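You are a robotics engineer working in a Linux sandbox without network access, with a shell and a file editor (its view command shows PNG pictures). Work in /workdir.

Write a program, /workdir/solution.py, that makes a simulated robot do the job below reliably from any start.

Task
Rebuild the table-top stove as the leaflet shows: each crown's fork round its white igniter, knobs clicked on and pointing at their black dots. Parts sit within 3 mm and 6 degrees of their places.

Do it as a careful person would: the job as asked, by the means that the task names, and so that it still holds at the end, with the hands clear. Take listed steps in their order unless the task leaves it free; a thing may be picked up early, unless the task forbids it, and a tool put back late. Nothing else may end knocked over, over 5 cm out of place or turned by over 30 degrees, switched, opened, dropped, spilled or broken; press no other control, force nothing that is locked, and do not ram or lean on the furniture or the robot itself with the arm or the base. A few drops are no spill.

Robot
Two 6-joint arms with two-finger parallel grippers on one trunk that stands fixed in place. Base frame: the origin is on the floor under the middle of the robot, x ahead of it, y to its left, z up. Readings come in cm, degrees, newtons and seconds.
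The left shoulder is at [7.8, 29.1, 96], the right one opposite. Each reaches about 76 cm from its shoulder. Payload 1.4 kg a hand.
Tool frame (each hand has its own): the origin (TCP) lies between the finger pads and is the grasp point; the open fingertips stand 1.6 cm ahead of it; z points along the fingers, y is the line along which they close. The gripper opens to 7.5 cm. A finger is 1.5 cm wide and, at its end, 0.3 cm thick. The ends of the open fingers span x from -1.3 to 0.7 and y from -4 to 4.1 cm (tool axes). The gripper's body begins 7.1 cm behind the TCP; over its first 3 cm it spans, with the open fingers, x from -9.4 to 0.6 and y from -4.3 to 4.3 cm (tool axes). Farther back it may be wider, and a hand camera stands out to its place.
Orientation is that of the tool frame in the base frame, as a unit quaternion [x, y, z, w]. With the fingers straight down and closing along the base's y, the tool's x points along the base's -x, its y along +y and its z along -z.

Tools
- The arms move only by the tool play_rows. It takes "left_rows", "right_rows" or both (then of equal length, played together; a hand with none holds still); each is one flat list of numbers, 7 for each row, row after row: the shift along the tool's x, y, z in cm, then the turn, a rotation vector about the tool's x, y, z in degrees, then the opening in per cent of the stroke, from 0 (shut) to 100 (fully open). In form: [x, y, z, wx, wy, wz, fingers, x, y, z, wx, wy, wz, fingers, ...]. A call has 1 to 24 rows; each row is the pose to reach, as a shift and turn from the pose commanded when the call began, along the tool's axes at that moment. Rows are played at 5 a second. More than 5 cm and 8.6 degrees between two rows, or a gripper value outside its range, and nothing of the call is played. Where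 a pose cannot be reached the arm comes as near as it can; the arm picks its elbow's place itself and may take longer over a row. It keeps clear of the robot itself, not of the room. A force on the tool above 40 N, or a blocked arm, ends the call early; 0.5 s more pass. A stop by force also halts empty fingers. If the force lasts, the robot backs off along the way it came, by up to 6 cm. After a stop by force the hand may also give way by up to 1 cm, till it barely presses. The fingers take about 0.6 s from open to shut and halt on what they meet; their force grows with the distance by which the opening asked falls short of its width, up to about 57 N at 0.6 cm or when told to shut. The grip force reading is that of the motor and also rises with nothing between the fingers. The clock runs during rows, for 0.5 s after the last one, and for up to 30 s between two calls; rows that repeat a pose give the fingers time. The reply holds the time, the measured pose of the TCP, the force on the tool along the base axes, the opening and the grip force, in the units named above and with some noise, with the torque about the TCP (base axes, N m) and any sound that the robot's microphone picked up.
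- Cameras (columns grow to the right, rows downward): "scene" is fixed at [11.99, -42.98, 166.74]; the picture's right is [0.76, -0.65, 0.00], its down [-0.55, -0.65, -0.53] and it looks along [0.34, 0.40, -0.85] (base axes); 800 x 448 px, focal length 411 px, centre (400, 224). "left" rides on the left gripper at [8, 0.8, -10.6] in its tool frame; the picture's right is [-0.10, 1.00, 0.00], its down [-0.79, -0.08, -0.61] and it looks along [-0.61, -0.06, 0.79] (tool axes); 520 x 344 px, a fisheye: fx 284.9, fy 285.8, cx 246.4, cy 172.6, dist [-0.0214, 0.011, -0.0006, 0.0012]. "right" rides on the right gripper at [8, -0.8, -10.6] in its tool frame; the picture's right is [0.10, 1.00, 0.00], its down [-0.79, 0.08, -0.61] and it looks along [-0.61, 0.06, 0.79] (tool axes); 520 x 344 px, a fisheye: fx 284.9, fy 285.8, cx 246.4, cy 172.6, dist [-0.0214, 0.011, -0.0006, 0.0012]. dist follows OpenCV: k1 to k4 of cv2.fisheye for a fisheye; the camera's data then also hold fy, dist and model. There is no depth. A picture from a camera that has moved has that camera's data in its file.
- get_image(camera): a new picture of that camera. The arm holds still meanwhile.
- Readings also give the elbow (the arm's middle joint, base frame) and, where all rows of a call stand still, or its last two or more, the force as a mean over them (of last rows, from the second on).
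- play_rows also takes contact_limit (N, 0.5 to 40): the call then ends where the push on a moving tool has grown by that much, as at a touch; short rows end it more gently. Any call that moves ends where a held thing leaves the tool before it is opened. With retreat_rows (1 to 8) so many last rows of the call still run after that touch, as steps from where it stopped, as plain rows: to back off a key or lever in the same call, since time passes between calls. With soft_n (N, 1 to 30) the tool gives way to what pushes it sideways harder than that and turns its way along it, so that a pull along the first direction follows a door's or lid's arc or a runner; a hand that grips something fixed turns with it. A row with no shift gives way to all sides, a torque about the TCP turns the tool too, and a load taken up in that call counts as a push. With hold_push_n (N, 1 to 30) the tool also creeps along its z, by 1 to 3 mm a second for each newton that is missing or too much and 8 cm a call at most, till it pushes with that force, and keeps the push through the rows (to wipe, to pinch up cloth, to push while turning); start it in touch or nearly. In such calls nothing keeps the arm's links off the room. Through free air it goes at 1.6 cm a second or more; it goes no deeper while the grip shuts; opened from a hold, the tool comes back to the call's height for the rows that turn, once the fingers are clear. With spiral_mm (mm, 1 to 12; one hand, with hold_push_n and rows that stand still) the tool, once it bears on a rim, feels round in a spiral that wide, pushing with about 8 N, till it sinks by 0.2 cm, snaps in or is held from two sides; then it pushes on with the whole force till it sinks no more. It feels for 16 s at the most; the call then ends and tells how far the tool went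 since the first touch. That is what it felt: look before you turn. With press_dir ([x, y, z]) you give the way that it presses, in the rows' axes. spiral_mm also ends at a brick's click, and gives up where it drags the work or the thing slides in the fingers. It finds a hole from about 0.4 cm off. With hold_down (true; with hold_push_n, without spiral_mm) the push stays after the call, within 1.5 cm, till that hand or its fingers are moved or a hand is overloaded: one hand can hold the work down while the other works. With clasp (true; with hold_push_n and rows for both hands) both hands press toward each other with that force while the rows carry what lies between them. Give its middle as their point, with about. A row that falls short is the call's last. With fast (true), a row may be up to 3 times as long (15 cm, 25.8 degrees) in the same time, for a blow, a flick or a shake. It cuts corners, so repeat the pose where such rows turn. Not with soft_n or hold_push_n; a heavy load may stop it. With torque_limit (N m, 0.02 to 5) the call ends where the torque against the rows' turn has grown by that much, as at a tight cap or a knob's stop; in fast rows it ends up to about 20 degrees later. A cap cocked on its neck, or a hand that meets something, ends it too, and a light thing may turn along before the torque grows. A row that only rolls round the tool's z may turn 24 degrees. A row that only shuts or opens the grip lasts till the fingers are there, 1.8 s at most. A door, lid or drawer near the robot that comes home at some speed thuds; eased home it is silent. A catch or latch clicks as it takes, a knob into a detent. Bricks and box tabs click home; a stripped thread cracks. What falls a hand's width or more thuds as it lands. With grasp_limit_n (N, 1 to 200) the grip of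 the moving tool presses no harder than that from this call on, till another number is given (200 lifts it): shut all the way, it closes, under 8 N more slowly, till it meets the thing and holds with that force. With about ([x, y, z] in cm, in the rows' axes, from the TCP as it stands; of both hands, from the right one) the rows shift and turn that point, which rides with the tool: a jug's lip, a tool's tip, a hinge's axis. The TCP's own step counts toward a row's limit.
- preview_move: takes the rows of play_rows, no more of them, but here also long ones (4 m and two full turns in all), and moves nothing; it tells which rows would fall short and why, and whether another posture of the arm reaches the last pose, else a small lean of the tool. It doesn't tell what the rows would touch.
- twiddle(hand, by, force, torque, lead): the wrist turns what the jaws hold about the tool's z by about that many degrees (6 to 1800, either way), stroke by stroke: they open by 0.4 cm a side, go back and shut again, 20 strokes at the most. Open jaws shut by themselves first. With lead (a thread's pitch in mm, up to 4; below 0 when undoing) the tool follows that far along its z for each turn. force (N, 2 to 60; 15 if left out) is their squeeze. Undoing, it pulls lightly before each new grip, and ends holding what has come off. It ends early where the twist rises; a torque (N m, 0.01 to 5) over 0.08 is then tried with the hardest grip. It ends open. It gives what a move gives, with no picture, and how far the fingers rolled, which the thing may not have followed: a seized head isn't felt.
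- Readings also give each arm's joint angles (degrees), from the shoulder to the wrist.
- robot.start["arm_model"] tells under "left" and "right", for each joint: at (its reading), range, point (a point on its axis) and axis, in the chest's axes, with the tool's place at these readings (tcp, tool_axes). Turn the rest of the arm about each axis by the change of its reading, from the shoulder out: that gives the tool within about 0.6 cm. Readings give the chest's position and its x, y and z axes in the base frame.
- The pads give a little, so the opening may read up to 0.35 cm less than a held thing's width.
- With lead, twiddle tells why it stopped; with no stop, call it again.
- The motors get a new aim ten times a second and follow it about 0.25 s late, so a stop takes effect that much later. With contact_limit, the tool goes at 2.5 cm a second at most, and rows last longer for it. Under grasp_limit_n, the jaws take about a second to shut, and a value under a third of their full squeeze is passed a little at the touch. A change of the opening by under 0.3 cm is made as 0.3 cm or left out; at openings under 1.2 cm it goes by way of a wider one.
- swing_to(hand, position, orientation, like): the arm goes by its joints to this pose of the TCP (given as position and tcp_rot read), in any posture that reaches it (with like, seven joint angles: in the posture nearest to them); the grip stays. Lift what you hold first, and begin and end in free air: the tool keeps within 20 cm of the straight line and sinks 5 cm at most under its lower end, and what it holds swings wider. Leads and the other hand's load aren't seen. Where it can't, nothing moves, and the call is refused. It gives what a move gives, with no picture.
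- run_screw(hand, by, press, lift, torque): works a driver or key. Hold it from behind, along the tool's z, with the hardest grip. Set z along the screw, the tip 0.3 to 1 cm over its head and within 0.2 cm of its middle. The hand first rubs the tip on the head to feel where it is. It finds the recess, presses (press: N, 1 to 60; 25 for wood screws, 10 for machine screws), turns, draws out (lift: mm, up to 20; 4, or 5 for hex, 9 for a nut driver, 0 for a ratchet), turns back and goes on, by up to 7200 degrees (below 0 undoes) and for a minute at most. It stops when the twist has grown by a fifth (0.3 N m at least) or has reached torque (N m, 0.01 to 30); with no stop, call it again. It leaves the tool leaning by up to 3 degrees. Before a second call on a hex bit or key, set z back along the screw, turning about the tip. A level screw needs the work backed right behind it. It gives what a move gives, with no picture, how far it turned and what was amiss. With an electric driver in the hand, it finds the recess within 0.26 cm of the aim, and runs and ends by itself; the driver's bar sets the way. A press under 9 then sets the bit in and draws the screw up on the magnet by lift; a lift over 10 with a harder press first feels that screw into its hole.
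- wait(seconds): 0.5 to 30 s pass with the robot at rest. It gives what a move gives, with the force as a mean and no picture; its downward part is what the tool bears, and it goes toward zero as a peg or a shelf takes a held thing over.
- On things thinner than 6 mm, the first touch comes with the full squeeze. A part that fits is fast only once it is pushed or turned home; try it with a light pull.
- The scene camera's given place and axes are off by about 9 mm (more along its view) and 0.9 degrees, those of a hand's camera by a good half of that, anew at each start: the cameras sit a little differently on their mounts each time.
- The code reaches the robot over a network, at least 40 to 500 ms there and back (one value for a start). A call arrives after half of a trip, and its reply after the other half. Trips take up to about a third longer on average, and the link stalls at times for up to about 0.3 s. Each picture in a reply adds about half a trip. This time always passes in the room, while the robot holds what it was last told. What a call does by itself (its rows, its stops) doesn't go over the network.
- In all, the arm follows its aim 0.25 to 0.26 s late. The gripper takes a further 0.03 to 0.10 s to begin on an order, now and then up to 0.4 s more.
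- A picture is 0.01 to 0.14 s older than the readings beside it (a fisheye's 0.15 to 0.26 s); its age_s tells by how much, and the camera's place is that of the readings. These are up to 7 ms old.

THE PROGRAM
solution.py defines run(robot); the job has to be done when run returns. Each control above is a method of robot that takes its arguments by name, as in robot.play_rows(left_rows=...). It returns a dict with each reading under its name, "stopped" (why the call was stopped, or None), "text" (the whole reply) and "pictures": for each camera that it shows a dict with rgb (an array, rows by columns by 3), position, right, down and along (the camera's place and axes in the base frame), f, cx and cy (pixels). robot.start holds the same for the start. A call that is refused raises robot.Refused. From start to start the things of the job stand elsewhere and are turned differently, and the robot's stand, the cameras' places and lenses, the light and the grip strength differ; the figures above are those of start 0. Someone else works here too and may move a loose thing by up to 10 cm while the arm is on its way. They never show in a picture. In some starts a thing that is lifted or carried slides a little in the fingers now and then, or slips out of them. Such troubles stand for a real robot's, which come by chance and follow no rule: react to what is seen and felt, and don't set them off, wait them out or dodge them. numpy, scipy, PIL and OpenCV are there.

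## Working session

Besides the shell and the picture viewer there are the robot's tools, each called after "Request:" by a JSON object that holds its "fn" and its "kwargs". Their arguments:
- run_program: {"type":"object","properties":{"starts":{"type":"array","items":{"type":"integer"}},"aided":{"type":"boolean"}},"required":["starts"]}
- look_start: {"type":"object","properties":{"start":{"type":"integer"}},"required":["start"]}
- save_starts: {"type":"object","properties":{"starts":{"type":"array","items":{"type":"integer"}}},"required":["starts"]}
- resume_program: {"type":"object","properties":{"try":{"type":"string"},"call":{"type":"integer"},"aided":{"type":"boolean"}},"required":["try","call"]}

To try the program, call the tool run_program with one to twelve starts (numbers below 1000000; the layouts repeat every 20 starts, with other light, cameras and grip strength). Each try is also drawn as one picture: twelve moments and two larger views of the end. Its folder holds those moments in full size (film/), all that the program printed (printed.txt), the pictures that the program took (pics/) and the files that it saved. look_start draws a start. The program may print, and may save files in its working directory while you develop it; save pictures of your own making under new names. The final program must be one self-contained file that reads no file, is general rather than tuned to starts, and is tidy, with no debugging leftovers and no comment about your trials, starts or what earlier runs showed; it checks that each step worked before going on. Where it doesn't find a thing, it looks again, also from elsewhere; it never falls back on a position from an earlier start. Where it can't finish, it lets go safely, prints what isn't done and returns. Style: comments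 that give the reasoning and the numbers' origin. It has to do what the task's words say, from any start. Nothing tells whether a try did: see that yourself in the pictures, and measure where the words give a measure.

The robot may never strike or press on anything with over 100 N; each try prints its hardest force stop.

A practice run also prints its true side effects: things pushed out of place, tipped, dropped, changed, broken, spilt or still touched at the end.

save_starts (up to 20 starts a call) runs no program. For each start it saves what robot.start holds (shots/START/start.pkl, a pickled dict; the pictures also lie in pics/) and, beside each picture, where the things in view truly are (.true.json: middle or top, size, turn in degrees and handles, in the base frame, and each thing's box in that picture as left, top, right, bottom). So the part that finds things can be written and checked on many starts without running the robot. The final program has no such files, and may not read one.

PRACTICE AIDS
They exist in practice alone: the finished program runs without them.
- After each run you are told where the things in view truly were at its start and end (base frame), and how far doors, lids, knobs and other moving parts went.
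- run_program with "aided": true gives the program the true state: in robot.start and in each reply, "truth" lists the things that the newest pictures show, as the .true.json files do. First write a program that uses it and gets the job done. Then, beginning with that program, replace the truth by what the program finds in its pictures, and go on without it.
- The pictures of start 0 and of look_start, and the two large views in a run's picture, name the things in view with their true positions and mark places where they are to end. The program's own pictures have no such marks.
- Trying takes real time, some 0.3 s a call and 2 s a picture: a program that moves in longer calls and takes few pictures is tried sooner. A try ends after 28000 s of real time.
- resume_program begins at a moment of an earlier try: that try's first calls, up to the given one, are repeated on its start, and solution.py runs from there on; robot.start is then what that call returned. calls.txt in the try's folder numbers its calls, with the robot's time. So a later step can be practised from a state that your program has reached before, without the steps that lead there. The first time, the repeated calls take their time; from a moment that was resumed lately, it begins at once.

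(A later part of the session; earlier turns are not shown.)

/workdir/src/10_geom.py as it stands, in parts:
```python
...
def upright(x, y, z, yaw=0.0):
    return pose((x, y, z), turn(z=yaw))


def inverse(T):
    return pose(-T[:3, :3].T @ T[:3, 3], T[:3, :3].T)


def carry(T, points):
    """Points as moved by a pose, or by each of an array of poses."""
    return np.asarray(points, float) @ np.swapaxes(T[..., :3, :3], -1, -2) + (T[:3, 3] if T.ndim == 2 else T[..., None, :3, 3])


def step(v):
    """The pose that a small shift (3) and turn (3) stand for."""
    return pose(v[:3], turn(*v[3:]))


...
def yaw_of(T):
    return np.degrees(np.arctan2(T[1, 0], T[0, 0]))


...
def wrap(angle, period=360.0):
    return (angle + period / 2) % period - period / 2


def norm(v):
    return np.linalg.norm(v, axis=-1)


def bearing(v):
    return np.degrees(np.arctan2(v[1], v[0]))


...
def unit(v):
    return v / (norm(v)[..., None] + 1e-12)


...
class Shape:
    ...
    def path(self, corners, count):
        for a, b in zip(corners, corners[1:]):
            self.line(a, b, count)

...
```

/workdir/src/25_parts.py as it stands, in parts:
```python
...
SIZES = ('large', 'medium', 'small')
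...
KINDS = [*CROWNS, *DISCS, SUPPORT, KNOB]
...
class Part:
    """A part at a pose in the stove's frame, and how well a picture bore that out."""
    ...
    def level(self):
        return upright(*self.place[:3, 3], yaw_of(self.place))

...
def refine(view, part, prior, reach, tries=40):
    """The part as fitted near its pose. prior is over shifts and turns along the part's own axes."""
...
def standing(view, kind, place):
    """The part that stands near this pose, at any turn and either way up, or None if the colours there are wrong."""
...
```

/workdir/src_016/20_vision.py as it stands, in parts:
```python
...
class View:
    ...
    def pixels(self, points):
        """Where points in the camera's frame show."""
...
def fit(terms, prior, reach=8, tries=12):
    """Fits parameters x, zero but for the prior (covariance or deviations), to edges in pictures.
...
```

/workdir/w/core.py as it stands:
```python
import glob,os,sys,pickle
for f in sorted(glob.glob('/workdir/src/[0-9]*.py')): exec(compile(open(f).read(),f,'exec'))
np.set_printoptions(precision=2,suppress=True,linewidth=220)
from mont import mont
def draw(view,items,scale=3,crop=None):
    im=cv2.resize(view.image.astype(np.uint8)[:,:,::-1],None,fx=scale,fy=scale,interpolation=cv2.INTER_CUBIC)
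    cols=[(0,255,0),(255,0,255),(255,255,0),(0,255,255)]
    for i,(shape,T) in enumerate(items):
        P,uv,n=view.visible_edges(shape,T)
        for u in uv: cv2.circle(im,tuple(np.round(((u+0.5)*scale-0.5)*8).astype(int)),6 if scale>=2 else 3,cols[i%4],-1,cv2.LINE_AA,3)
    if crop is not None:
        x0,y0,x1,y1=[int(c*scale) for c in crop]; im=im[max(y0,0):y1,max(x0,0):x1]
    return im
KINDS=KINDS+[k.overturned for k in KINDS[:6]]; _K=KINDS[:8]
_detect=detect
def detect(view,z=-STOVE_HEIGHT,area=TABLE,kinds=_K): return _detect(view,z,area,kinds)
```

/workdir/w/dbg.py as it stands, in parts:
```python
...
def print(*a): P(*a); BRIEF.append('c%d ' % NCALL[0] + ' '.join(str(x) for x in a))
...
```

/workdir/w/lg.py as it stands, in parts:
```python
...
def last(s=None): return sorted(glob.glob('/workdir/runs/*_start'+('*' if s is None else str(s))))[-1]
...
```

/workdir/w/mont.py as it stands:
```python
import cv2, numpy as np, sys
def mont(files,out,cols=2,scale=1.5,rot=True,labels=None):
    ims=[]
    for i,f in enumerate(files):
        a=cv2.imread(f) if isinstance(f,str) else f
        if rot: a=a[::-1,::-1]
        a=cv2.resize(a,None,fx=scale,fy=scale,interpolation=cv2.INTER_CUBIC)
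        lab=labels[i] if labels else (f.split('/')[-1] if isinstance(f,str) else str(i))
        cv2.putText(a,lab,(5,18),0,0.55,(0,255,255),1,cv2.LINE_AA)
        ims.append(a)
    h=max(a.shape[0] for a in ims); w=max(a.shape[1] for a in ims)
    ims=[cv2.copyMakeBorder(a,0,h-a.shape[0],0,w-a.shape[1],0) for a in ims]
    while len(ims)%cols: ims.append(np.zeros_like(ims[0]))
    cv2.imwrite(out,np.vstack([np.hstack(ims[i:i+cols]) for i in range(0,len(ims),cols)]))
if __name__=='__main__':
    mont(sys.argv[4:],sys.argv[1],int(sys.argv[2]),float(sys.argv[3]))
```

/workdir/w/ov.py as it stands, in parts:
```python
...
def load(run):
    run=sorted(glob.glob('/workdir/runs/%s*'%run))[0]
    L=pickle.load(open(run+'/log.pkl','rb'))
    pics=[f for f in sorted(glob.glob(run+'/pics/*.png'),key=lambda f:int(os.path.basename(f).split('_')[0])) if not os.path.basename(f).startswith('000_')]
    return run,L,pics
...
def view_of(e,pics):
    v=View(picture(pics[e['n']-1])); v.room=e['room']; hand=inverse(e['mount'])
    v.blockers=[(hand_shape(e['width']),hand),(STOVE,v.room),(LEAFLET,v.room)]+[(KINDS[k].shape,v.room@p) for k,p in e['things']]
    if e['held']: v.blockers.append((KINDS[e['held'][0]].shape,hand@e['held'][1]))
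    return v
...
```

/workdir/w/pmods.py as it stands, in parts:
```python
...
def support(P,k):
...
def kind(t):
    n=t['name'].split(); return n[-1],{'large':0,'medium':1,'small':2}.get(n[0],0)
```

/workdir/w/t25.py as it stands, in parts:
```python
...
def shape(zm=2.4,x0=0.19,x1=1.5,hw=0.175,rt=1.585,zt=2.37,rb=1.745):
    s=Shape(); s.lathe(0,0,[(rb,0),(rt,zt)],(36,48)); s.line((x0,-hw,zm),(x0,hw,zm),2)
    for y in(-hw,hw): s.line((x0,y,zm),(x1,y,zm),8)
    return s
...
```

```bash
cd /workdir && grep -v '^ *loose' runs/027_start6/log.txt | grep -n -E 'TAKE|Setback|MESSED|SITS|SOUND|^\[|tip_over|load|close ' | cut -c1-175 | sed -n '1,100p'
```

```text
20:TAKE large crown left [-17.38   8.03  -4.72] tilt 52 head -68 cost 39.1 final c31
22:  close [-17.2    7.99  -4.86] -113.8 miss [ 0.83 -0.3  -5.18]
24:  close [-17.14   8.12  -4.89] -113.9 miss [ 0.08  0.06 -0.31]
26:  close [-17.13   8.01  -4.91] -113.9 miss [-0.    0.12 -0.02]
27:tip_over c42 
32:MESSED large crown [-14.9   13.18]
33:[]
34:TAKE small crown left [-23.19  -7.51  -4.77] tilt 50 head -88 cost 38.3 final c56
36:  close [-23.15  -7.59  -4.7 ] -120.0 miss [-0.07 -0.24 -4.23]
38:  close [-23.17  -7.6   -4.71] -120.1 miss [-0.15  0.16 -0.38]
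40:  close [-23.17  -7.59  -4.71] -119.9 miss [0.05 0.02 0.01]
41:tip_over c67 
46:MESSED small crown [-15.28 -11.61]
47:[]
48:TAKE overturned large crown left [-17.89  11.51  -4.78] tilt 52 head -2 cost 27.9 final c82
50:  close [-17.81  11.47  -4.79] 27.7 miss [ 0.18 -0.2  -4.61]
52:  close [-17.75  11.5   -4.83] 28.4 miss [ 0.14  0.   -0.18]
54:  close [-17.74  11.51  -4.83] 28.4 miss [-0.11  0.01  0.02]
55:tip_over c95 
58:TAKE large crown left [-19.76  10.25  -4.76] tilt 30 head 25 cost 3.5 final c105
60:  close [-19.8   10.27  -4.79] 55.9 miss [ 0.23 -0.31 -4.57]
62:  close [-19.77  10.27  -4.73] 55.9 miss [ 0.21 -0.15 -0.09]
64:  close [-19.77  10.26  -4.7 ] 55.9 miss [-0.09  0.06  0.07]
66:  #31 c119 fix 0.79/670 d0.28 load 0.82  [ 0.1  0.1 -0.  -0.2  0.   0.1] at [ 2.64 13.83  4.53] lean 0.5 yaw -0.1 w 5.52
67:  #32 c125 fix 0.77/581 d0.11 load 0.82  [ 0.   0.1  0.  -0.2 -0.  -0.1] at [ 2.86 14.1   2.34] lean 0.3 yaw 0.3 w 5.52
68:  #33 c129 fix 0.78/558 d0.11 load 0.77  [ 0.   0.1  0.  -0.2 -0.1 -0.2] at [ 2.9  14.08  1.57] lean 0.1 yaw -0.1 w 5.52
71:    #34 c133 fix 0.76/562 d0.04 load 0.81  [ 0.1  0.1  0.  -0.4 -0.3 -0.3] at [ 3.   14.02  0.57] lean 0.3 yaw 0.5 w 5.52
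75:  SITS large crown 0.81 [0.04 0.02 0.36 0.34]
76:TAKE medium crown left [-16.18   0.53  -4.76] tilt 10 head 1 cost 10.7 [-17.   4.] c138
78:  close [-16.18   0.47  -4.73] 179.8 miss [ 0.07 -0.36 -4.49]
80:  close [-16.18   0.48  -4.72] 179.8 miss [ 0.06 -0.01 -0.17]
82:  #38 c150 fix 0.79/199 d0.12 load 0.83  [ 0.1  0.  -0.1 -0.1 -0.3 -0. ] at [-16.75   3.85   0.05] lean 0.2 yaw 45.2 w 4.59
87:TAKE medium crown right [-16.82   3.78  -4.75] tilt 25 head 59 cost 2.8 final c156
89:  close [-16.86   3.76  -4.69] 44.9 miss [-0.19 -0.26 -4.5 ]
91:  close [-16.87   3.72  -4.69] 44.6 miss [ 0.24  0.07 -0.  ]
93:  close [-16.81   3.74  -4.73] 44.8 miss [0.16 0.06 0.13]
95:  #42 c175 fix 0.70/641 d0.22 load 0.75  [ 0.  -0.1  0.1 -0.1  0.2 -0.2] at [  2.81 -13.89   4.83] lean 0.3 yaw 0.1 w 4.48
96:  #43 c180 fix 0.71/495 d0.06 load 0.67  [ 0.  -0.1  0.1 -0.2  0.3 -0. ] at [  2.96 -13.98   2.42] lean 0.1 yaw -0.3 w 4.48
97:  #44 c185 fix 0.73/476 d0.02 load 0.66  [ 0.  -0.1  0.1 -0.1  0.2  0.1] at [  2.86 -14.08   1.57] lean 0.4 yaw -0.1 w 4.48
100:    #45 c189 fix 0.71/468 d0.09 load 0.80  [ 0.  -0.1  0.1 -0.1  0.2  0.3] at [  3.04 -14.06   0.59] lean 0.4 yaw 0.0 w 4.48
104:  SITS medium crown 0.76 [0.06 0.02 0.25 0.45]
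105:TAKE overturned small crown right [-18.59 -12.49  -4.74] tilt 52 head -36 cost 26.7 final c194
107:  close [-18.5  -12.7   -4.66] -60.9 miss [ 0.02  0.22 -5.07]
110:  Setback: the overturned small crown is not where it was.
113:TAKE small crown right [-18.3  -12.33  -4.74] tilt 40 head 68 cost 5.3 final c206
115:  close [-18.25 -12.33  -4.82] 57.1 miss [ 0.08  0.   -4.74]
117:  close [-18.31 -12.36  -4.64] 55.4 miss [-0.21 -0.06 -0.14]
119:  close [-18.32 -12.39  -4.61] 59.9 miss [-0.07  0.05  0.07]
121:  #53 c221 fix 0.72/427 d0.26 load 0.50  [-0.   0.1 -0.  -0.2  0.3  0.3] at [ 2.93 -0.15  4.49] lean 0.3 yaw -0.2 w 3.64
122:  #54 c227 fix 0.73/368 d0.12 load 0.53  [-0.   0.1  0.  -0.3  0.2  1.8] at [ 2.78 -0.04  2.26] lean 0.5 yaw -1.5 w 3.64
123:  #55 c231 fix 0.72/381 d0.14 load 0.56  [-0.   0.1  0.  -0.2  0.3  0. ] at [ 2.83 -0.    2.5 ] lean 0.2 yaw 2.1 w 3.64
124:  #56 c235 fix 0.71/369 d0.11 load 0.55  [-0.   0.1  0.  -0.2  0.2 -0.5] at [ 2.96 -0.21  2.35] lean 0.4 yaw 0.3 w 3.64
125:  #57 c241 fix 0.73/337 d0.11 load 0.55  [-0.   0.1  0.  -0.2  0.3  1.8] at [ 2.9  -0.21  1.39] lean 0.1 yaw -2.8 w 3.64
126:  #58 c245 fix 0.73/345 d0.17 load 0.56  [-0.   0.1  0.  -0.1  0.3 -0.8] at [2.81 0.07 1.53] lean 0.2 yaw 2.8 w 3.64
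127:  #59 c251 fix 0.75/344 d0.15 load 0.54  [-0.   0.1  0.  -0.2  0.4  1. ] at [ 3.07 -0.15  1.93] lean 0.3 yaw -2.1 w 3.64
130:    #60 c255 fix 0.72/334 d0.11 load 0.55 SLID [ 0.1  0.1 -0.   1.1 -3.8  0.7] at [ 2.94 -0.01  0.72] lean 4.0 yaw 0.4 w 3.61
134:  SITS small crown 0.51 [0.19 0.04 1.1  0.07]
138:  SITS medium crown 0.79 [0.06 0.   0.13 0.95]
141:  SITS small crown 0.53 [  0.17   0.03   0.6  -11.65]
143:  Setback: the small crown sits askew.
144:TAKE small crown right [3.16 0.05 0.6 ] tilt 40 head 18 cost 5.3 final c267
146:  close [3.25 0.11 0.58] -14.8 miss [ 0.26  0.25 -4.46]
148:  close [3.43 0.12 0.6 ] -12.8 miss [0.23 0.09 0.05]
150:  close [3.35 0.12 0.62] -13.3 miss [ 0.19 -0.06  0.11]
152:  close [3.3  0.11 0.63] -16.2 miss [0.02 0.03 0.09]
154:  #68 c287 fix 0.68/469 d0.09 load 0.48  [ 0.1  0.   0.   1.5 -1.9 -0.3] at [ 2.9  -0.19  4.43] lean 2.5 yaw 0.2 w 3.67
155:  #69 c293 fix 0.69/501 d0.07 load 0.41  [ 0.   0.  -0.   1.  -1.  -0.1] at [ 3.   -0.12  2.62] lean 0.9 yaw -0.4 w 3.67
156:  #70 c299 fix 0.71/448 d0.02 load 0.50  [ 0.1  0.   0.   1.4 -2.1  0.8] at [ 2.8  -0.17  1.42] lean 1.3 yaw -0.8 w 3.67
157:  #71 c304 fix 0.69/463 d0.01 load 0.46  [ 0.1  0.  -0.   1.2 -1.8  1.5] at [ 2.89 -0.08  1.78] lean 0.4 yaw -0.8 w 3.67
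160:    #72 c308 fix 0.64/414 d0.07 load NO 0.26  [-0.   0.1 -0.1  0.3 -0.5  0.5] at [3.36 0.14 0.71] lean 2.5 yaw 1.2 w 3.64
162:  Setback: the small crown cannot be made out in the grip.
167:TAKE small crown left [3.33 0.03 0.7 ] tilt 41 head -31 cost 5.7 final c314
169:  close [ 3.04 -0.03  0.54] -20.9 miss [-0.32  0.02 -4.64]
171:  close [2.98 0.02 0.6 ] -22.2 miss [0.25 0.25 0.13]
173:  close [2.94 0.03 0.6 ] -23.3 miss [0.01 0.06 0.15]
175:  #76 c329 fix 0.80/377 d0.19 load 0.52  [-0.   0.  -0.   0.1  0.2 -0.6] at [3.1  0.2  4.64] lean 0.4 yaw 0.9 w 3.67
176:  #77 c335 fix 0.83/361 d0.11 load 0.52  [-0.   0.  -0.   0.2  0.4 -0.6] at [ 2.85 -0.05  2.27] lean 0.0 yaw -0.2 w 3.67
177:  #78 c340 fix 0.83/333 d0.11 load 0.54  [-0.   0.  -0.   0.1  0.3  0.7] at [ 2.84 -0.02  1.46] lean 0.2 yaw -1.4 w 3.67
180:    #79 c344 fix 0.81/307 d0.09 load 0.57  [ 0.   0.  -0.   0.1  0.2 -0.2] at [2.91 0.02 0.6 ] lean 0.1 yaw 1.3 w 3.67
184:  SITS small crown 0.55 [0.02 0.   0.09 0.57]
188:  SITS large crown 0.83 [ 0.04 -0.    0.21 -0.13]
191:  SITS small crown 0.68 [0.01 0.02 0.09 9.69]
193:  Setback: the small crown sits askew.
194:TAKE small crown left [ 2.99 -0.01  0.59] tilt 40 head -20 cost 5.4 final c356
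196:  close [2.97 0.   0.59] 7.0 miss [ 0.38 -0.14 -4.23]
198:  close [2.95 0.04 0.6 ] 6.1 miss [ 0.06 -0.02  0.07]
200:  #85 c367 fix 0.80/397 d0.08 load 0.45  [-0.   0.   0.1 -0.   0.5 -0.1] at [2.83 0.16 3.94] lean 0.5 yaw 0.1 w 3.61
201:  #86 c373 fix 0.79/367 d0.05 load 0.45  [ 0.   0.   0.1  0.   0.4 -0.7] at [2.75 0.11 1.91] lean 0.4 yaw 0.8 w 3.61
202:  #87 c378 fix 0.77/377 d0.03 load 0.42  [ 0.   0.   0.1  0.1  0.3 -1.5] at [ 2.92 -0.03  2.43] lean 0.2 yaw 0.6 w 3.61
203:  #88 c381 fix 0.81/371 d0.06 load 0.46  [ 0.   0.   0.1  0.   0.4 -0.5] at [ 2.86 -0.01  1.69] lean 0.1 yaw -0.9 w 3.61
206:    #89 c385 fix 0.80/361 d0.09 load 0.48  [ 0.   0.   0.1 -0.   0.  -1.3] at [ 3.06 -0.07  0.86] lean 0.4 yaw 1.0 w 3.61
207:  #90 c392 fix 0.79/401 d0.07 load 0.45  [ 0.   0.   0.1  0.1  0.3 -1.6] at [2.88 0.04 2.9 ] lean 0.7 yaw 0.2 w 3.61
208:  #91 c398 fix 0.80/381 d0.02 load 0.46  [ 0.   0.   0.1 -0.   0.1 -1.6] at [2.62 0.2  2.07] lean 0.7 yaw -0.0 w 3.61
209:  #92 c401 fix 0.79/398 d0.04 load 0.43  [ 0.   0.   0.1 -0.   0.2 -1.3] at [2.75 0.13 2.44] lean 0.4 yaw -0.2 w 3.61
210:  #93 c406 fix 0.80/374 d0.05 load 0.46  [ 0.   0.   0.1  0.   0.2 -1.1] at [2.73 0.06 1.6 ] lean 0.2 yaw -0.2 w 3.61
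213:    #94 c410 fix 0.78/357 d0.08 load 0.48  [ 0.   0.   0.1 -0.2 -0.2 -1.8] at [ 3.03 -0.11  0.88] lean 0.8 yaw 0.8 w 3.61
214:  #95 c417 fix 0.79/398 d0.12 load 0.45  [ 0.   0.   0.1 -0.1  0.2 -0.6] at [3.01 0.19 2.75] lean 0.6 yaw -1.1 w 3.61
215:  #96 c423 fix 0.82/366 d0.02 load 0.47  [ 0.   0.   0.1 -0.2 -0.  -0.7] at [2.87 0.33 1.55] lean 0.7 yaw 0.2 w 3.61
216:  #97 c429 fix 0.81/368 d0.14 load 0.47  [ 0.   0.   0.1 -0.1  0.  -1.4] at [2.82 0.39 1.58] lean 0.4 yaw 0.8 w 3.61
217:  #98 c435 fix 0.81/370 d0.06 load 0.45  [ 0.   0.   0.1 -0.1  0.  -0.7] at [2.92 0.21 1.61] lean 0.1 yaw -0.8 w 3.61
```

```bash
cd /workdir && grep -n -B8 -A12 'STOP' runs/027_start3/log.txt | cut -c1-260; grep -n -E '^ *4[3-6][ :.]' runs/027_start3/calls.txt | cut -c1-400
```

```text
30-TAKE large crown left [-17.24  11.91  -4.76] tilt 52 head -1 cost 32.8 final c31
31-  #11 c34 fix 0.55/764 d0.46
32-  loose 12 mc(-20,2) ld(-9,-29) lc(-17,12) k(-20,26) k(-20,-14) sc(-20,-5) ps(6,-32) sd(-8,-39) k(-16,-27) md(-21,-35) ps(-6,34) ps(11,30)
33-  close [-17.33  11.82  -4.6 ] 29.5 miss [-0.04 -0.36 -5.18]
34-  #12 c37 fix NO 0.68/72 d0.24 marks 0.62/697 d0.10
35-  close [-17.3   11.8   -4.62] 29.1 miss [-0.09  0.12 -0.11]
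36-tip_over c39 
37-  loose 11 mc(-20,2) ld(-9,-29) k(-20,26) k(-20,-14) sc(-20,-5) ps(6,-32) sd(-8,-39) k(-16,-27) md(-21,-35) ps(-6,34) ps(11,30)
38:  STOP row 1 (left hand): arm was blocked (forearm on something outside); commanded pose is now measured one
39-clear_hand c45 
40-  Setback: the left arm did not get there: stopped in row 1 (left hand): the arm was blocked (forearm on something outside); the commanded pose is now the measured one.
41-  lower c49 
42-    press 3 [-17.    11.49  -4.65] [-1.0, -0.3, 6.2]
43-    let_go c52 
44-      press 1 [-17.    11.41  -4.56] [0.1, 0.1, 0.3]
45-TAKE large crown left [-17.    11.49  -4.58] tilt 52 head 0 cost 33.5 final c55
46-  #14 c58 fix 0.53/728 d0.10
47-  loose 12 mc(-19,2) ld(-9,-29) k(-19,26) k(-20,-14) sc(-20,-5) ps(6,-32) sd(-8,-39) k(-16,-27) md(-21,-35) ps(-6,34) ps(11,30) lc(-17,11)
48-  close [-17.08  11.34  -4.62] 28.7 miss [-0.19  0.04 -4.73]
49-  #15 c62 fix NO 0.61/86 d0.07 marks 0.58/684 d0.06
50-  close [-17.08  11.36  -4.65] 29.1 miss [-0.01 -0.04 -0.18]
43:43 85.3 s get_image
44:44 88.3 s play_rows
45:45 89.8 s play_rows
46:46 91.5 s play_rows
```

```bash
cd /workdir/w && python - <<'EOF'
from ov import *
run,L,pics=load('027_start6')
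rows=[]
for n in (46,47,48,49,50,51):
    e=[e for e in L['log'] if e['n']==n][-1]; v=view_of(e,pics)
    u=v.pixels(carry(v.room,(-18.4,-12.5,-4))); box=np.round((u[0]-60,u[1]-48,u[0]+60,u[1]+48))
    im=np.ascontiguousarray(draw(v,[],3.5,box)[::-1,::-1]); cv2.putText(im,'#%d'%n,(5,20),0,0.7,(0,255,255),2); rows.append(im)
    print(n,e['hand'],e['ctx'],[(k,p[:3,3].round(1),round(yaw_of(p))) for k,p in e.get('found',[]) if k in (2,10)],[(t['centre'],t['yaw'],t['tilt']) for t in e['truth'] if 'small burner crown' in t['name']])
H=max(i.shape[0] for i in rows); W=max(i.shape[1] for i in rows); rows=[np.pad(i,((0,H-i.shape[0]),(0,W-i.shape[1]),(0,0))) for i in rows]
cv2.imwrite('a.png',np.vstack([np.hstack(rows[:3]),np.hstack(rows[3:])]))
EOF
```

```text
46 right ['seat'] [] [([37.3, -13.6, 74.8], 146.0, 180)]
47 right ['take'] [(10, array([-18.5, -12.7,  -4.7]), -61)] [([37.3, -13.6, 74.8], 146.0, 180)]
48 right ['take'] [] [([37.3, -14.0, 75.4], 148.0, 141)]
49 right ['survey'] [(2, array([-18.3, -12.3,  -4.7]), 54)] []
50 right ['take'] [(2, array([-18.3, -12.3,  -4.8]), 57)] []
51 right ['take'] [(2, array([-18.3, -12.4,  -4.6]), 55)] []
```

View /workdir/w/a.png

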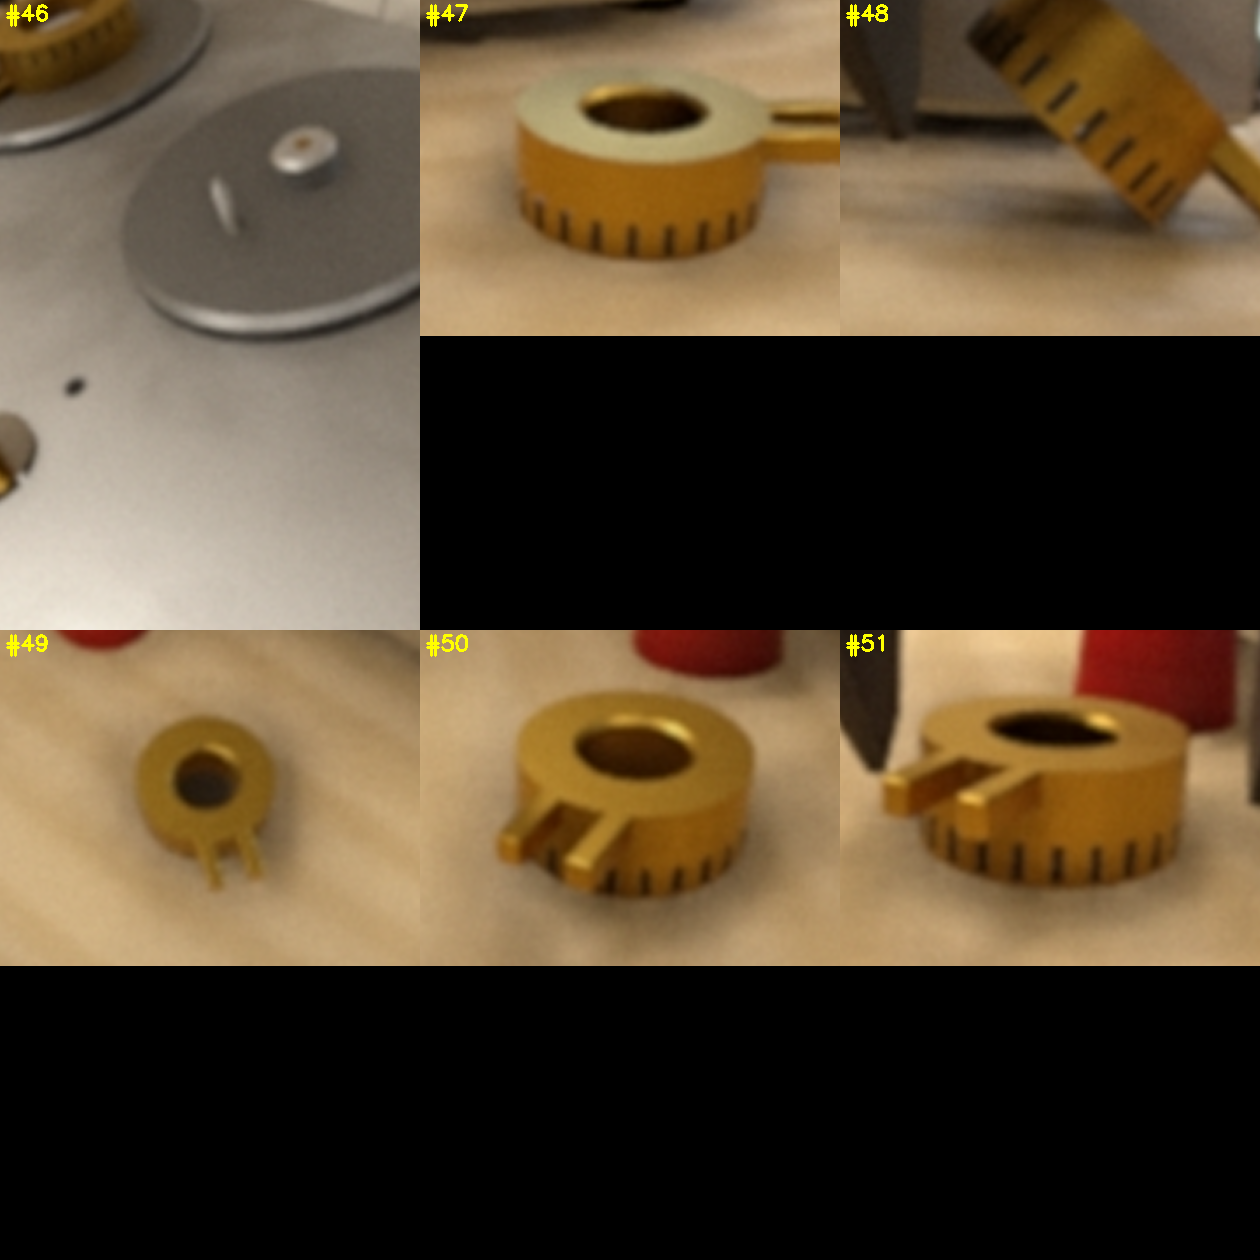

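```bash
cd /workdir/w && cat > t64.py <<'EOF'
# collect crown sightings (view, kind index, true pose in stove frame, flipped) from aided runs
from ov import *
S=[]
for r in sorted(glob.glob('/workdir/runs/02[2-9]*')):
    if not os.path.exists(r+'/log.pkl'): continue
    run,L,pics=load(os.path.basename(r)); last={}
    for e in L['log']:
        if not e['truth']: continue
        st=[t for t in e['truth'] if t['name']=='table-top stove']
        if st: last['st']=st[0]
        if 'st' not in last: continue
        W=inverse(upright(*last['st']['centre'][:2],78.75,last['st']['yaw']+90))
        for k,size in enumerate(SIZES):
            c=[t for t in e['truth'] if t['name']==size+' burner crown']
            if not c: continue
            c=c[0]; flipped=c['tilt']>170
            if not flipped and c['tilt']>3: continue
            if e['held'] and e['held'][0]%8==k: continue
            p=carry(W,c['centre']); 
            if p[2]>-3.5: continue
            yaw=c['yaw']-last['st']['yaw']
            S.append(dict(run=os.path.basename(r),n=e['n'],k=k,centre=p,yaw=yaw,flipped=flipped,ctx=e['ctx']))
pickle.dump(S,open('crowns.pkl','wb')); print(len(S),sum(s['flipped'] for s in S))
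for s in S:
    if s['flipped'] and s['ctx'][-1:]==['take']: print(s['run'],s['n'],s['k'],s['centre'].round(1),round(s['yaw']),end=' | ')
EOF
python t64.py | cut -c1-1500; cat core.py | head -30
```

```text
1144 22
027_start6 28 2 [-18.8 -13.2  -4. ] 237 | 027_start6 29 2 [-18.8 -13.2  -4. ] 237 | 027_start6 30 2 [-18.8 -13.2  -4. ] 237 | 027_start6 36 2 [-18.8 -13.2  -4. ] 237 | 027_start6 37 2 [-18.8 -13.2  -4. ] 237 | 027_start6 39 2 [-18.8 -13.2  -4. ] 237 | 027_start6 40 2 [-18.8 -13.2  -4. ] 237 | 027_start6 41 2 [-18.8 -13.2  -4. ] 237 | 027_start6 47 2 [-18.8 -13.2  -4. ] 237 | 
import glob,os,sys,pickle
for f in sorted(glob.glob('/workdir/src/[0-9]*.py')): exec(compile(open(f).read(),f,'exec'))
np.set_printoptions(precision=2,suppress=True,linewidth=220)
from mont import mont
def draw(view,items,scale=3,crop=None):
    im=cv2.resize(view.image.astype(np.uint8)[:,:,::-1],None,fx=scale,fy=scale,interpolation=cv2.INTER_CUBIC)
    cols=[(0,255,0),(255,0,255),(255,255,0),(0,255,255)]
    for i,(shape,T) in enumerate(items):
        P,uv,n=view.visible_edges(shape,T)
        for u in uv: cv2.circle(im,tuple(np.round(((u+0.5)*scale-0.5)*8).astype(int)),6 if scale>=2 else 3,cols[i%4],-1,cv2.LINE_AA,3)
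    if crop is not None:
        x0,y0,x1,y1=[int(c*scale) for c in crop]; im=im[max(y0,0):y1,max(x0,0):x1]
    return im
KINDS=KINDS+[k.overturned for k in KINDS[:6]]; _K=KINDS[:8]
_detect=detect
def detect(view,z=-STOVE_HEIGHT,area=TABLE,kinds=_K): return _detect(view,z,area,kinds)
```

```bash
cd /workdir/w && cat > t65.py <<'EOF'
# crown sightings incl. flipped ones (pose kept from the last truth)
from ov import *
S=[]
for r in sorted(glob.glob('/workdir/runs/0[12]*')):
    if not os.path.exists(r+'/log.pkl') or int(os.path.basename(r)[:3])<14: continue
    try: run,L,pics=load(os.path.basename(r))
    except Exception: continue
    last={}
    for e in L['log']:
        if not e.get('truth'): continue
        st=[t for t in e['truth'] if t['name']=='table-top stove']
        if st: last['st']=st[0]
        if 'st' not in last: continue
        W=inverse(upright(*last['st']['centre'][:2],78.75,last['st']['yaw']+90))
        for k,size in enumerate(SIZES):
            c=[t for t in e['truth'] if t['name']==size+' burner crown']
            if c: last[k]=c[0]
            if e['held'] and e['held'][0]%8==k: last.pop(k,None)
            if k not in last: continue
            c0=last[k]; flipped=c0['tilt']>170
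            if not flipped and (c0['tilt']>3 or not c): continue
            p=carry(W,c0['centre'])
            if p[2]>-3.5: continue
            S.append(dict(run=os.path.basename(r),n=e['n'],k=k,centre=p,yaw=c0['yaw']-last['st']['yaw'],flipped=flipped,ctx=e['ctx']))
pickle.dump(S,open('crowns.pkl','wb')); print(len(S),sum(s['flipped'] for s in S))
import collections
print(collections.Counter((s['run'],s['k']) for s in S if s['flipped']))
EOF
python t65.py; grep -v '^ *loose' ../runs/027_start3/log.txt | grep -E 'TAKE|Setback|MESSED|SITS|^\[' | cut -c1-150 | sed -n '4,40p'
```

```text
2321 46
Counter({('019_start2', 0): 24, ('027_start6', 2): 22})
MESSED large crown [-18.24  17.65]
[]
TAKE small crown right [-19.87  -5.14  -4.75] tilt 52 head 18 cost 34.2 final c77
MESSED small crown [-15.32  -4.76]
[]
TAKE overturned large crown left [-22.23  13.65  -4.71] tilt 52 head 52 cost 30.0 final c101
TAKE large crown left [-21.43  14.12  -4.76] tilt 35 head 49 cost 4.7 final c121
  SITS large crown 0.80 [0.03 0.01 0.15 0.01]
TAKE medium crown right [-19.29   2.2   -4.65] tilt 35 head 65 cost 5.3 final c168
  Setback: the medium crown does not lie as it was seen before.
TAKE medium crown right [-19.12   1.91  -4.73] tilt 40 head 99 cost 6.5 final c174
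  Setback: the medium crown does not lie as it was seen before.
TAKE medium crown right [-19.05   1.9   -4.78] tilt 10 head 136 cost 14.4 [-17. -20.] c179
TAKE medium crown right [-17.08 -19.95  -4.75] tilt 35 head 59 cost 3.9 final c201
  SITS medium crown 0.83 [0.02 0.04 0.32 0.03]
TAKE overturned small crown right [-18.32  -3.03  -4.82] tilt 52 head 20 cost 25.6 final c233
  Setback: the overturned small crown does not lie as it was seen before.
TAKE overturned small crown right [-18.25  -2.86  -4.74] tilt 52 head -4 cost 25.9 final c238
  Setback: the overturned small crown does not lie as it was seen before.
TAKE overturned small crown right [-18.24  -2.83  -4.67] tilt 52 head 34 cost 25.4 final c243
  Setback: the overturned small crown does not lie as it was seen before.
TAKE overturned small crown left [-18.26  -2.91  -4.7 ] tilt 52 head -8 cost 27.0 final c248
  Setback: the overturned small crown does not lie as it was seen before.
TAKE overturned small crown right [-18.12  -3.12  -4.69] tilt 52 head -20 cost 26.2 final c254
TAKE small crown left [-19.09  -2.24  -4.73] tilt 48 head -83 cost 7.2 final c284
  SITS small crown 0.87 [0.05 0.01 0.12 0.43]
  SITS large crown 0.83 [0.03 0.02 0.24 0.16]
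  SITS small crown 0.84 [0.03 0.01 0.07 0.46]
  SITS medium crown 0.86 [0.03 0.02 0.13 0.03]
```

```bash
cd /workdir/w && cat > t66.py <<'EOF'
# cache of crown views with fitted positions
from ov import *
S=pickle.load(open('crowns.pkl','rb')); rng=np.random.default_rng(0)
out=[]; cache={}
# add the flipped ones of 027_start3 by the program's own findings
run,L,pics=load('027_start3')
for e in L['log']:
    for k,p in e.get('found',[]):
        if k in (8,10) and e['ctx'][-1:] in (['take'],['survey']): S.append(dict(run='027_start3',n=e['n'],k=k-8,centre=p[:3,3],yaw=None,flipped=True,ctx=e['ctx']))
run,L,pics=load('027_start6')
for e in L['log']:
    for k,p in e.get('found',[]):
        if k==8 and e['ctx'][-1:] in (['take'],['survey']): S.append(dict(run='027_start6',n=e['n'],k=0,centre=p[:3,3],yaw=None,flipped=True,ctx=e['ctx']))
for s in S:
    if not s['flipped'] and (int(s['run'][:3])<22 or rng.random()>0.6): continue
    if s['run'] not in cache: cache={s['run']:load(s['run'])}
    run,L,pics=cache[s['run']]; e=[e for e in L['log'] if e['n']==s['n']][-1]
    yaw=None if s['yaw'] is None else s['yaw']-180*s['flipped']
    c=s['centre']+(0 if yaw is None else 0.6*level(yaw)); place=upright(c[0],c[1],-4.75,yaw or 0)
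    e2=dict(e); e2['things']=[t for t in e['things'] if norm(t[1][:2,3]-c[:2])>2]
    eye=inverse(e['room'])[:3,3]-place[:3,3]
    if norm(eye)>45 or eye[2]/norm(eye)<np.sin(np.radians(15)): continue
    v=view_of(e2,pics); kind=KINDS[s['k']+8*s['flipped']]
    p=refine(v,Part(kind,place),(0.4,0.4,0.1,0.3,0.3,0.01 if yaw is None else 1),8,16)
    if p.shown<0.6 or p.support<0.45: continue
    out.append(dict(s,e=e2,place=p.place,yaw=yaw,eye=eye,support=p.support,pic=pics[s['n']-1]))
pickle.dump(out,open('crowns2.pkl','wb')); print(len(out),sum(s['flipped'] for s in out))
EOF
time python t66.py
cat > t67.py <<'EOF'
from ov import *
S=pickle.load(open('crowns2.pkl','rb'))
def vw(s):
    return view_of(s['e'],{s['n']-1:s['pic']})
if __name__=='__main__':
  ims=[]
  for s in S:
    if not s['flipped']: continue
    v=vw(s); kind=KINDS[s['k']]; T=v.room@s['place']
    arc = np.array([kind.radius * level(a) for a in bearing(inverse(T)[:3, 3]) + np.arange(-50, 51, 2)]); un=[]
    for z in (0.45, 1.15):
        colours, shows = v.colours(carry(T, arc + (0, 0, z)))
        un.append(0.01 + np.median(np.abs(colours[:, 0] - gaussian_filter1d(colours[:, 0], 3)) * shows))
    st=standing(v,kind,upright(*s['place'][:2,3],-4.75))
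    print(s['run'][2:],s['n'],s['k'],'d %.0f el %.0f'%(norm(s['eye']),np.degrees(np.arcsin(unit(s['eye'])[2]))),'ratio %.2f'%(un[0]/un[1]),st and (st.kind.name[:4],round(yaw_of(st.place)),round(st.support,2)),s['yaw'] and round(wrap(s['yaw'])))
EOF
python t67.py
```

```text
262 20
9_start2 15 0 d 29 el 71 ratio 1.36 ('larg', 9, np.float64(0.63)) 4
9_start2 16 0 d 28 el 75 ratio 1.17 ('larg', 3, np.float64(0.74)) 4
9_start2 25 0 d 40 el 42 ratio 4.19 ('over', 82, np.float64(0.58)) 4
9_start2 26 0 d 37 el 46 ratio 4.84 ('over', 74, np.float64(0.53)) 4
9_start2 31 0 d 30 el 62 ratio 2.18 ('over', -58, np.float64(0.64)) 4
7_start6 27 2 d 41 el 41 ratio 5.30 ('over', -81, np.float64(0.74)) 57
7_start6 36 2 d 22 el 45 ratio 12.15 ('over', -67, np.float64(0.58)) 57
7_start6 37 2 d 19 el 36 ratio 15.40 ('over', -71, np.float64(0.55)) 57
7_start6 47 2 d 16 el 28 ratio 10.80 ('over', -33, np.float64(0.48)) 57
7_start3 22 0 d 36 el 48 ratio 3.88 ('over', 24, np.float64(0.79)) None
7_start3 22 2 d 28 el 71 ratio 2.18 ('over', -9, np.float64(0.78)) None
7_start3 24 0 d 16 el 27 ratio 6.11 ('over', 49, np.float64(0.51)) None
7_start3 52 2 d 16 el 28 ratio 7.47 ('over', 26, np.float64(0.55)) None
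7_start3 53 2 d 15 el 27 ratio 3.31 ('over', 4, np.float64(0.59)) None
7_start3 54 2 d 16 el 26 ratio 12.30 ('over', 22, np.float64(0.58)) None
7_start3 55 2 d 16 el 26 ratio 4.14 ('over', -21, np.float64(0.57)) None
7_start3 56 2 d 15 el 27 ratio 2.91 ('over', -20, np.float64(0.58)) None
7_start6 21 0 d 40 el 43 ratio 2.01 ('over', 79, np.float64(0.62)) None
7_start6 22 0 d 36 el 48 ratio 3.08 ('over', 28, np.float64(0.73)) None
7_start6 23 0 d 16 el 27 ratio 7.16 ('over', 1, np.float64(0.51)) None
real	0m14.666s
user	0m13.810s
sys	0m0.770s
```

```bash
cd /workdir/w && cat > t68.py <<'EOF'
from t67 import *
import time
def sweep(v,kind,place,stepd=10):
    T=v.room@place; out=[]
    for yaw in range(0,360,stepd):
        m=fit([(v,kind.shape,lambda x:T@upright(0,0,0,yaw)@step(x))],(0.1,0.1,0.05,0.1,0.1,4),5,6)
        out.append((m.score,m.support[0],yaw+m.x[5],m.support[0]*m.count[0],m.count[0]))
    return np.array(out)
run,L,pics=load('027_start6')
for n,yaw in ((49,55),(50,55),(51,55)):
    e=[e for e in L['log'] if e['n']==n][-1]; e2=dict(e); e2['things']=[t for t in e['things'] if norm(t[1][:2,3]-(-18.3,-12.3))>2]
    v=view_of(e2,pics); p=refine(v,Part(KINDS[10],upright(-18.3,-12.3,-4.75,yaw)),(0.4,0.4,0.2,0.3,0.3,5),10,40)
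    S.append(dict(run='027_start6',n=n,k=2,flipped=True,e=e2,place=p.place,yaw=yaw_of(p.place),eye=inverse(v.room)[:3,3]-p.place[:3,3],pic=pics[n-1])); print(n,p.place[:3,3],yaw_of(p.place),p.support)
pickle.dump(S,open('crowns3.pkl','wb'))
t0=time.time()
for s in S:
    if not s['flipped']: continue
    v=vw(s); base=upright(*s['place'][:3,3])
    a=sweep(v,KINDS[s['k']+8],base); b=sweep(v,KINDS[s['k']],base)
    f=lambda a,c:'%4.0f(%.2f)'%(wrap(a[a[:,c].argmax(),2]),a[a[:,c].argmax(),1])
    print(s['run'][2:],s['n'],s['k'],'d %.0f el %.0f'%(norm(s['eye']),np.degrees(np.arcsin(unit(s['eye'])[2]))),'true',s['yaw'] and round(wrap(s['yaw'])),'score',f(a,0),'sup',f(a,1),'cnt',f(a,3),'| scores over %.0f up %.0f'%(a[:,0].max(),b[:,0].max()),'sup up',f(b,1))
print(time.time()-t0)
EOF
python t68.py
```

```text
49 [-18.32 -12.34  -4.74] 50.5919014716908 0.6938435108131763
50 [-18.26 -12.31  -4.84] 50.75356349163147 0.6293340783640042
51 [-18.32 -12.4   -4.64] 51.26132625487083 0.6715729028277476
9_start2 15 0 d 29 el 71 true 4 score    4(0.67) sup    4(0.67) cnt    4(0.67) | scores over 202 up 193 sup up    8(0.63)
9_start2 16 0 d 28 el 75 true 4 score    3(0.75) sup    3(0.75) cnt    3(0.75) | scores over 194 up 186 sup up    3(0.74)
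9_start2 25 0 d 40 el 42 true 4 score   71(0.61) sup  -19(0.78) cnt   71(0.61) | scores over 177 up 172 sup up  -20(0.78)
9_start2 26 0 d 37 el 46 true 4 score   80(0.54) sup  -10(0.69) cnt   80(0.54) | scores over 161 up 161 sup up -100(0.70)
9_start2 31 0 d 30 el 62 true 4 score  -99(0.61) sup  -10(0.82) cnt -169(0.63) | scores over 163 up 157 sup up  -10(0.81)
7_start6 27 2 d 41 el 41 true 57 score  -81(0.75) sup   57(0.87) cnt   57(0.87) | scores over 230 up 209 sup up   90(0.92)
7_start6 36 2 d 22 el 45 true 57 score   56(0.77) sup   56(0.78) cnt   56(0.78) | scores over 212 up 175 sup up  110(0.73)
7_start6 37 2 d 19 el 36 true 57 score  -63(0.55) sup   60(0.67) cnt  -63(0.55) | scores over 160 up 140 sup up  130(0.67)
7_start6 47 2 d 16 el 28 true 57 score   57(0.61) sup   55(0.61) cnt   55(0.61) | scores over 175 up 155 sup up  150(0.64)
7_start3 22 0 d 36 el 48 true None score   24(0.79) sup   24(0.79) cnt   24(0.79) | scores over 223 up 204 sup up  -90(0.81)
7_start3 22 2 d 28 el 71 true None score   -9(0.78) sup   -9(0.78) cnt   -9(0.78) | scores over 221 up 213 sup up -108(0.72)
7_start3 24 0 d 16 el 27 true None score   24(0.65) sup   24(0.65) cnt   24(0.65) | scores over 192 up 159 sup up -110(0.68)
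7_start3 52 2 d 16 el 28 true None score   -9(0.67) sup   -9(0.67) cnt   -9(0.67) | scores over 206 up 177 sup up -140(0.68)
7_start3 53 2 d 15 el 27 true None score  -10(0.64) sup  167(0.66) cnt  -10(0.64) | scores over 203 up 180 sup up -150(0.72)
7_start3 54 2 d 16 el 26 true None score   -9(0.68) sup   -9(0.68) cnt   -9(0.68) | scores over 202 up 180 sup up -150(0.71)
7_start3 55 2 d 16 el 26 true None score   -8(0.68) sup   -8(0.68) cnt   -8(0.68) | scores over 210 up 181 sup up -170(0.72)
7_start3 56 2 d 15 el 27 true None score   -9(0.70) sup   -9(0.70) cnt   -9(0.70) | scores over 215 up 180 sup up  133(0.72)
7_start6 21 0 d 40 el 43 true None score   28(0.74) sup   28(0.74) cnt   28(0.74) | scores over 211 up 197 sup up -100(0.81)
7_start6 22 0 d 36 el 48 true None score   27(0.74) sup   27(0.74) cnt   27(0.74) | scores over 211 up 187 sup up -110(0.78)
7_start6 23 0 d 16 el 27 true None score   28(0.66) sup   28(0.66) cnt   28(0.66) | scores over 198 up 153 sup up  180(0.66)
7_start6 49 2 d 29 el 68 true 51 score   50(0.69) sup   50(0.69) cnt   50(0.69) | scores over 203 up 188 sup up -121(0.66)
7_start6 50 2 d 17 el 37 true 51 score   51(0.63) sup   51(0.63) cnt   51(0.63) | scores over 190 up 163 sup up -100(0.65)
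7_start6 51 2 d 14 el 22 true 51 score   51(0.66) sup   51(0.66) cnt   51(0.66) | scores over 198 up 167 sup up -100(0.72)
14.931228876113892
```

```bash
cd /workdir/w && cat > t69.py <<'EOF'
from t67 import *
S=pickle.load(open('crowns3.pkl','rb'))
def sweep(v,kind,place,stepd=10):
    T=v.room@place; out=[]
    for yaw in range(0,360,stepd):
        m=fit([(v,kind.shape,lambda x:T@upright(0,0,0,yaw)@step(x))],(0.1,0.1,0.05,0.1,0.1,4),5,6)
        out.append((m.score,m.support[0],yaw+m.x[5],m.support[0]*m.count[0],m.count[0]))
    return np.array(out)
R=[]
for s in S:
    v=vw(s); base=upright(*s['place'][:3,3]); kind=KINDS[s['k']]
    a=sweep(v,KINDS[s['k']+8],base); b=sweep(v,kind,base)
    st=standing(v,kind,upright(*s['place'][:2,3],-4.75))
    T=v.room@base
    arc = np.array([kind.radius * level(a) for a in bearing(inverse(T)[:3, 3]) + np.arange(-50, 51, 2)]); un=[]
    for z in (0.45, 1.15):
        colours, shows = v.colours(carry(T, arc + (0, 0, z)))
        un.append(0.01 + np.median(np.abs(colours[:, 0] - gaussian_filter1d(colours[:, 0], 3)) * shows))
    R.append(dict(s,over=a,up=b,st=st and (st.kind is not kind,yaw_of(st.place),st.turn_seen,st.support),ratio=un[0]/un[1]))
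pickle.dump(R,open('crowns4.pkl','wb'))
EOF
time python t69.py; cat > t70.py <<'EOF'
from core import *
R=pickle.load(open('crowns4.pkl','rb'))
U=[r for r in R if not r['flipped']]
el=lambda r:np.degrees(np.arcsin(unit(r['eye'])[2]))
print(len(U))
for name,f in (('score',lambda r:r['up'][r['up'][:,0].argmax(),2]),('cnt',lambda r:r['up'][r['up'][:,3].argmax(),2]),('colour',lambda r:r['st'][1] if r['st'] else r['yaw']+99)):
    e=np.array([abs(wrap(f(r)-r['yaw'])) for r in U]); front=np.array([abs(wrap(r['yaw']+180-bearing(r['eye'])))<120 for r in U])
    print(name,'wrong(>10) fork in view',(e[front]>10).sum(),'/',front.sum(),'behind',(e[~front]>10).sum(),'/',(~front).sum())
bad=[r for r in U if r['st'] and r['st'][2] and abs(wrap(r['st'][1]-r['yaw']))>10]
print('colour: seen but wrong',[(r['run'][2:],r['n'],r['k'],round(el(r)),round(norm(r['eye'])),round(wrap(r['yaw']+180-bearing(r['eye']))),round(wrap(r['st'][1]-r['yaw'])),r['st'][0]) for r in bad])
for fl in (False,True):
    X=np.array([(r['over'][:,0].max()/r['up'][:,0].max(),r['over'][:,3].max()/r['up'][:,3].max(),r['ratio'],el(r)) for r in R if r['flipped']==fl])
    print(fl,np.percentile(X,[0,5,50,95,100],axis=0).T[:3])
    if not fl: print(X[np.argsort(-X[:,0])[:6]])
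    else: print(X[np.argsort(X[:,0])[:8]])
EOF
python t70.py
```

```text
242
score wrong(>10) fork in view 23 / 164 behind 53 / 78
cnt wrong(>10) fork in view 20 / 164 behind 34 / 78
colour wrong(>10) fork in view 5 / 164 behind 28 / 78
colour: seen but wrong [('3_start10', 13, 0, 59, 15, -167, 54, False), ('3_start10', 31, 1, 55, 15, 148, -18, False), ('3_start13', 13, 0, 59, 14, 172, -59, False), ('3_start13', 36, 2, 27, 14, 51, -38, False), ('3_start4', 12, 1, 37, 23, -124, 25, False), ('3_start4', 23, 1, 47, 16, 165, -43, False), ('7_start3', 11, 1, 28, 17, -138, 138, False), ('7_start3', 14, 1, 26, 17, -139, 120, False), ('7_start6', 29, 1, 26, 18, -160, 150, False), ('7_start6', 30, 1, 26, 17, -161, 151, False), ('7_start6', 37, 1, 50, 15, -175, -64, False)]
False [[0.81 0.86 0.99 1.09 1.24]
 [0.8  0.84 0.98 1.08 1.22]
 [0.04 0.11 0.21 0.84 1.11]]
[[ 1.24  1.22  0.14 20.19]
 [ 1.19  1.16  0.14 16.26]
 [ 1.15  1.15  0.09 27.05]
 [ 1.14  1.12  0.09 19.87]
 [ 1.13  1.12  0.09 25.55]
 [ 1.12  1.11  0.11 25.8 ]]
True [[ 1.    1.03  1.13  1.21  1.29]
 [ 0.99  1.03  1.13  1.27  1.33]
 [ 1.01  1.2   4.24 12.14 15.05]]
[[ 1.    0.99  4.73 46.46]
 [ 1.03  1.03  4.29 41.98]
 [ 1.04  1.05  2.16 71.26]
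 [ 1.04  1.05  2.22 61.9 ]
 [ 1.04  1.05  1.17 74.75]
 [ 1.05  1.06  1.45 70.79]
 [ 1.07  1.08  1.99 42.52]
 [ 1.08  1.07  1.01 68.44]]
real	2m53.198s
user	2m53.012s
sys	0m0.272s
```

```bash
cd /workdir/w && cat > t71.py <<'EOF'
from t67 import *
R=pickle.load(open('crowns4.pkl','rb'))
def un(v,kind,T,stat,zs=(0.45,1.15)):
    arc = np.array([kind.radius * level(a) for a in bearing(inverse(T)[:3, 3]) + np.arange(-50, 51, 2)]); un=[]
    for z in zs:
        colours, shows = v.colours(carry(T, arc + (0, 0, z)))
        un.append(0.01 + stat(np.abs(colours[:, 0] - gaussian_filter1d(colours[:, 0], 3)) * shows))
    return un[0]/un[1]
rng=np.random.default_rng(1); X=[]
for r in R:
    v=vw(r); kind=KINDS[r['k']]
    p=refine(v,Part(kind,upright(*(r['place'][:2,3]+rng.normal(0,0.15,2)),-4.75)),(0.4,0.4,0.1,0.3,0.3,0.01),6,16); T=v.room@p.place
    X.append((r['flipped'],np.degrees(np.arcsin(unit(r['eye'])[2])),un(v,kind,T,np.median),un(v,kind,T,np.mean),un(v,kind,T,lambda a:np.percentile(a,35)),un(v,kind,T,np.median,(0.35,1.25))))
    if r['flipped'] and r['n'] in (49,50,51): print(r['n'],np.round(X[-1],2),r['st'],p.place[:3,3]-r['place'][:3,3])
X=np.array(X,float)
for fl in (0,1):
    for lo,hi in ((0,55),(55,90)):
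        m=(X[:,0]==fl)&(X[:,1]>lo)&(X[:,1]<=hi); print(fl,lo,m.sum(),np.percentile(X[m,2:],[100] if fl==0 else [0],axis=0),np.median(X[m,2:],0))
EOF
python t71.py
```

```text
49 [ 1.   68.44  1.03  1.14  1.56  1.1 ] (False, np.float64(53.81705593029098), np.True_, np.float64(0.6387255167286109)) [ 0.01  0.01 -0.01]
50 [ 1.   36.55  2.9   1.68  3.26  3.78] (True, np.float64(57.27384479418865), np.True_, np.float64(0.5290355807414368)) [-0.01 -0.03  0.03]
51 [ 1.   21.74  4.26  2.62  5.29  5.76] (True, np.float64(83.29284913938542), np.True_, np.float64(0.5504195847245799)) [0.01 0.02 0.  ]
0 0 165 [[1.   1.17 1.17 1.12]] [0.18 0.22 0.17 0.18]
0 55 77 [[1.1  1.21 1.18 1.21]] [0.43 0.45 0.48 0.43]
1 0 18 [[1.98 1.17 1.79 1.88]] [4.45 3.64 4.22 5.11]
1 55 5 [[1.03 1.07 0.9  1.1 ]] [1.42 1.15 1.56 1.56]
```

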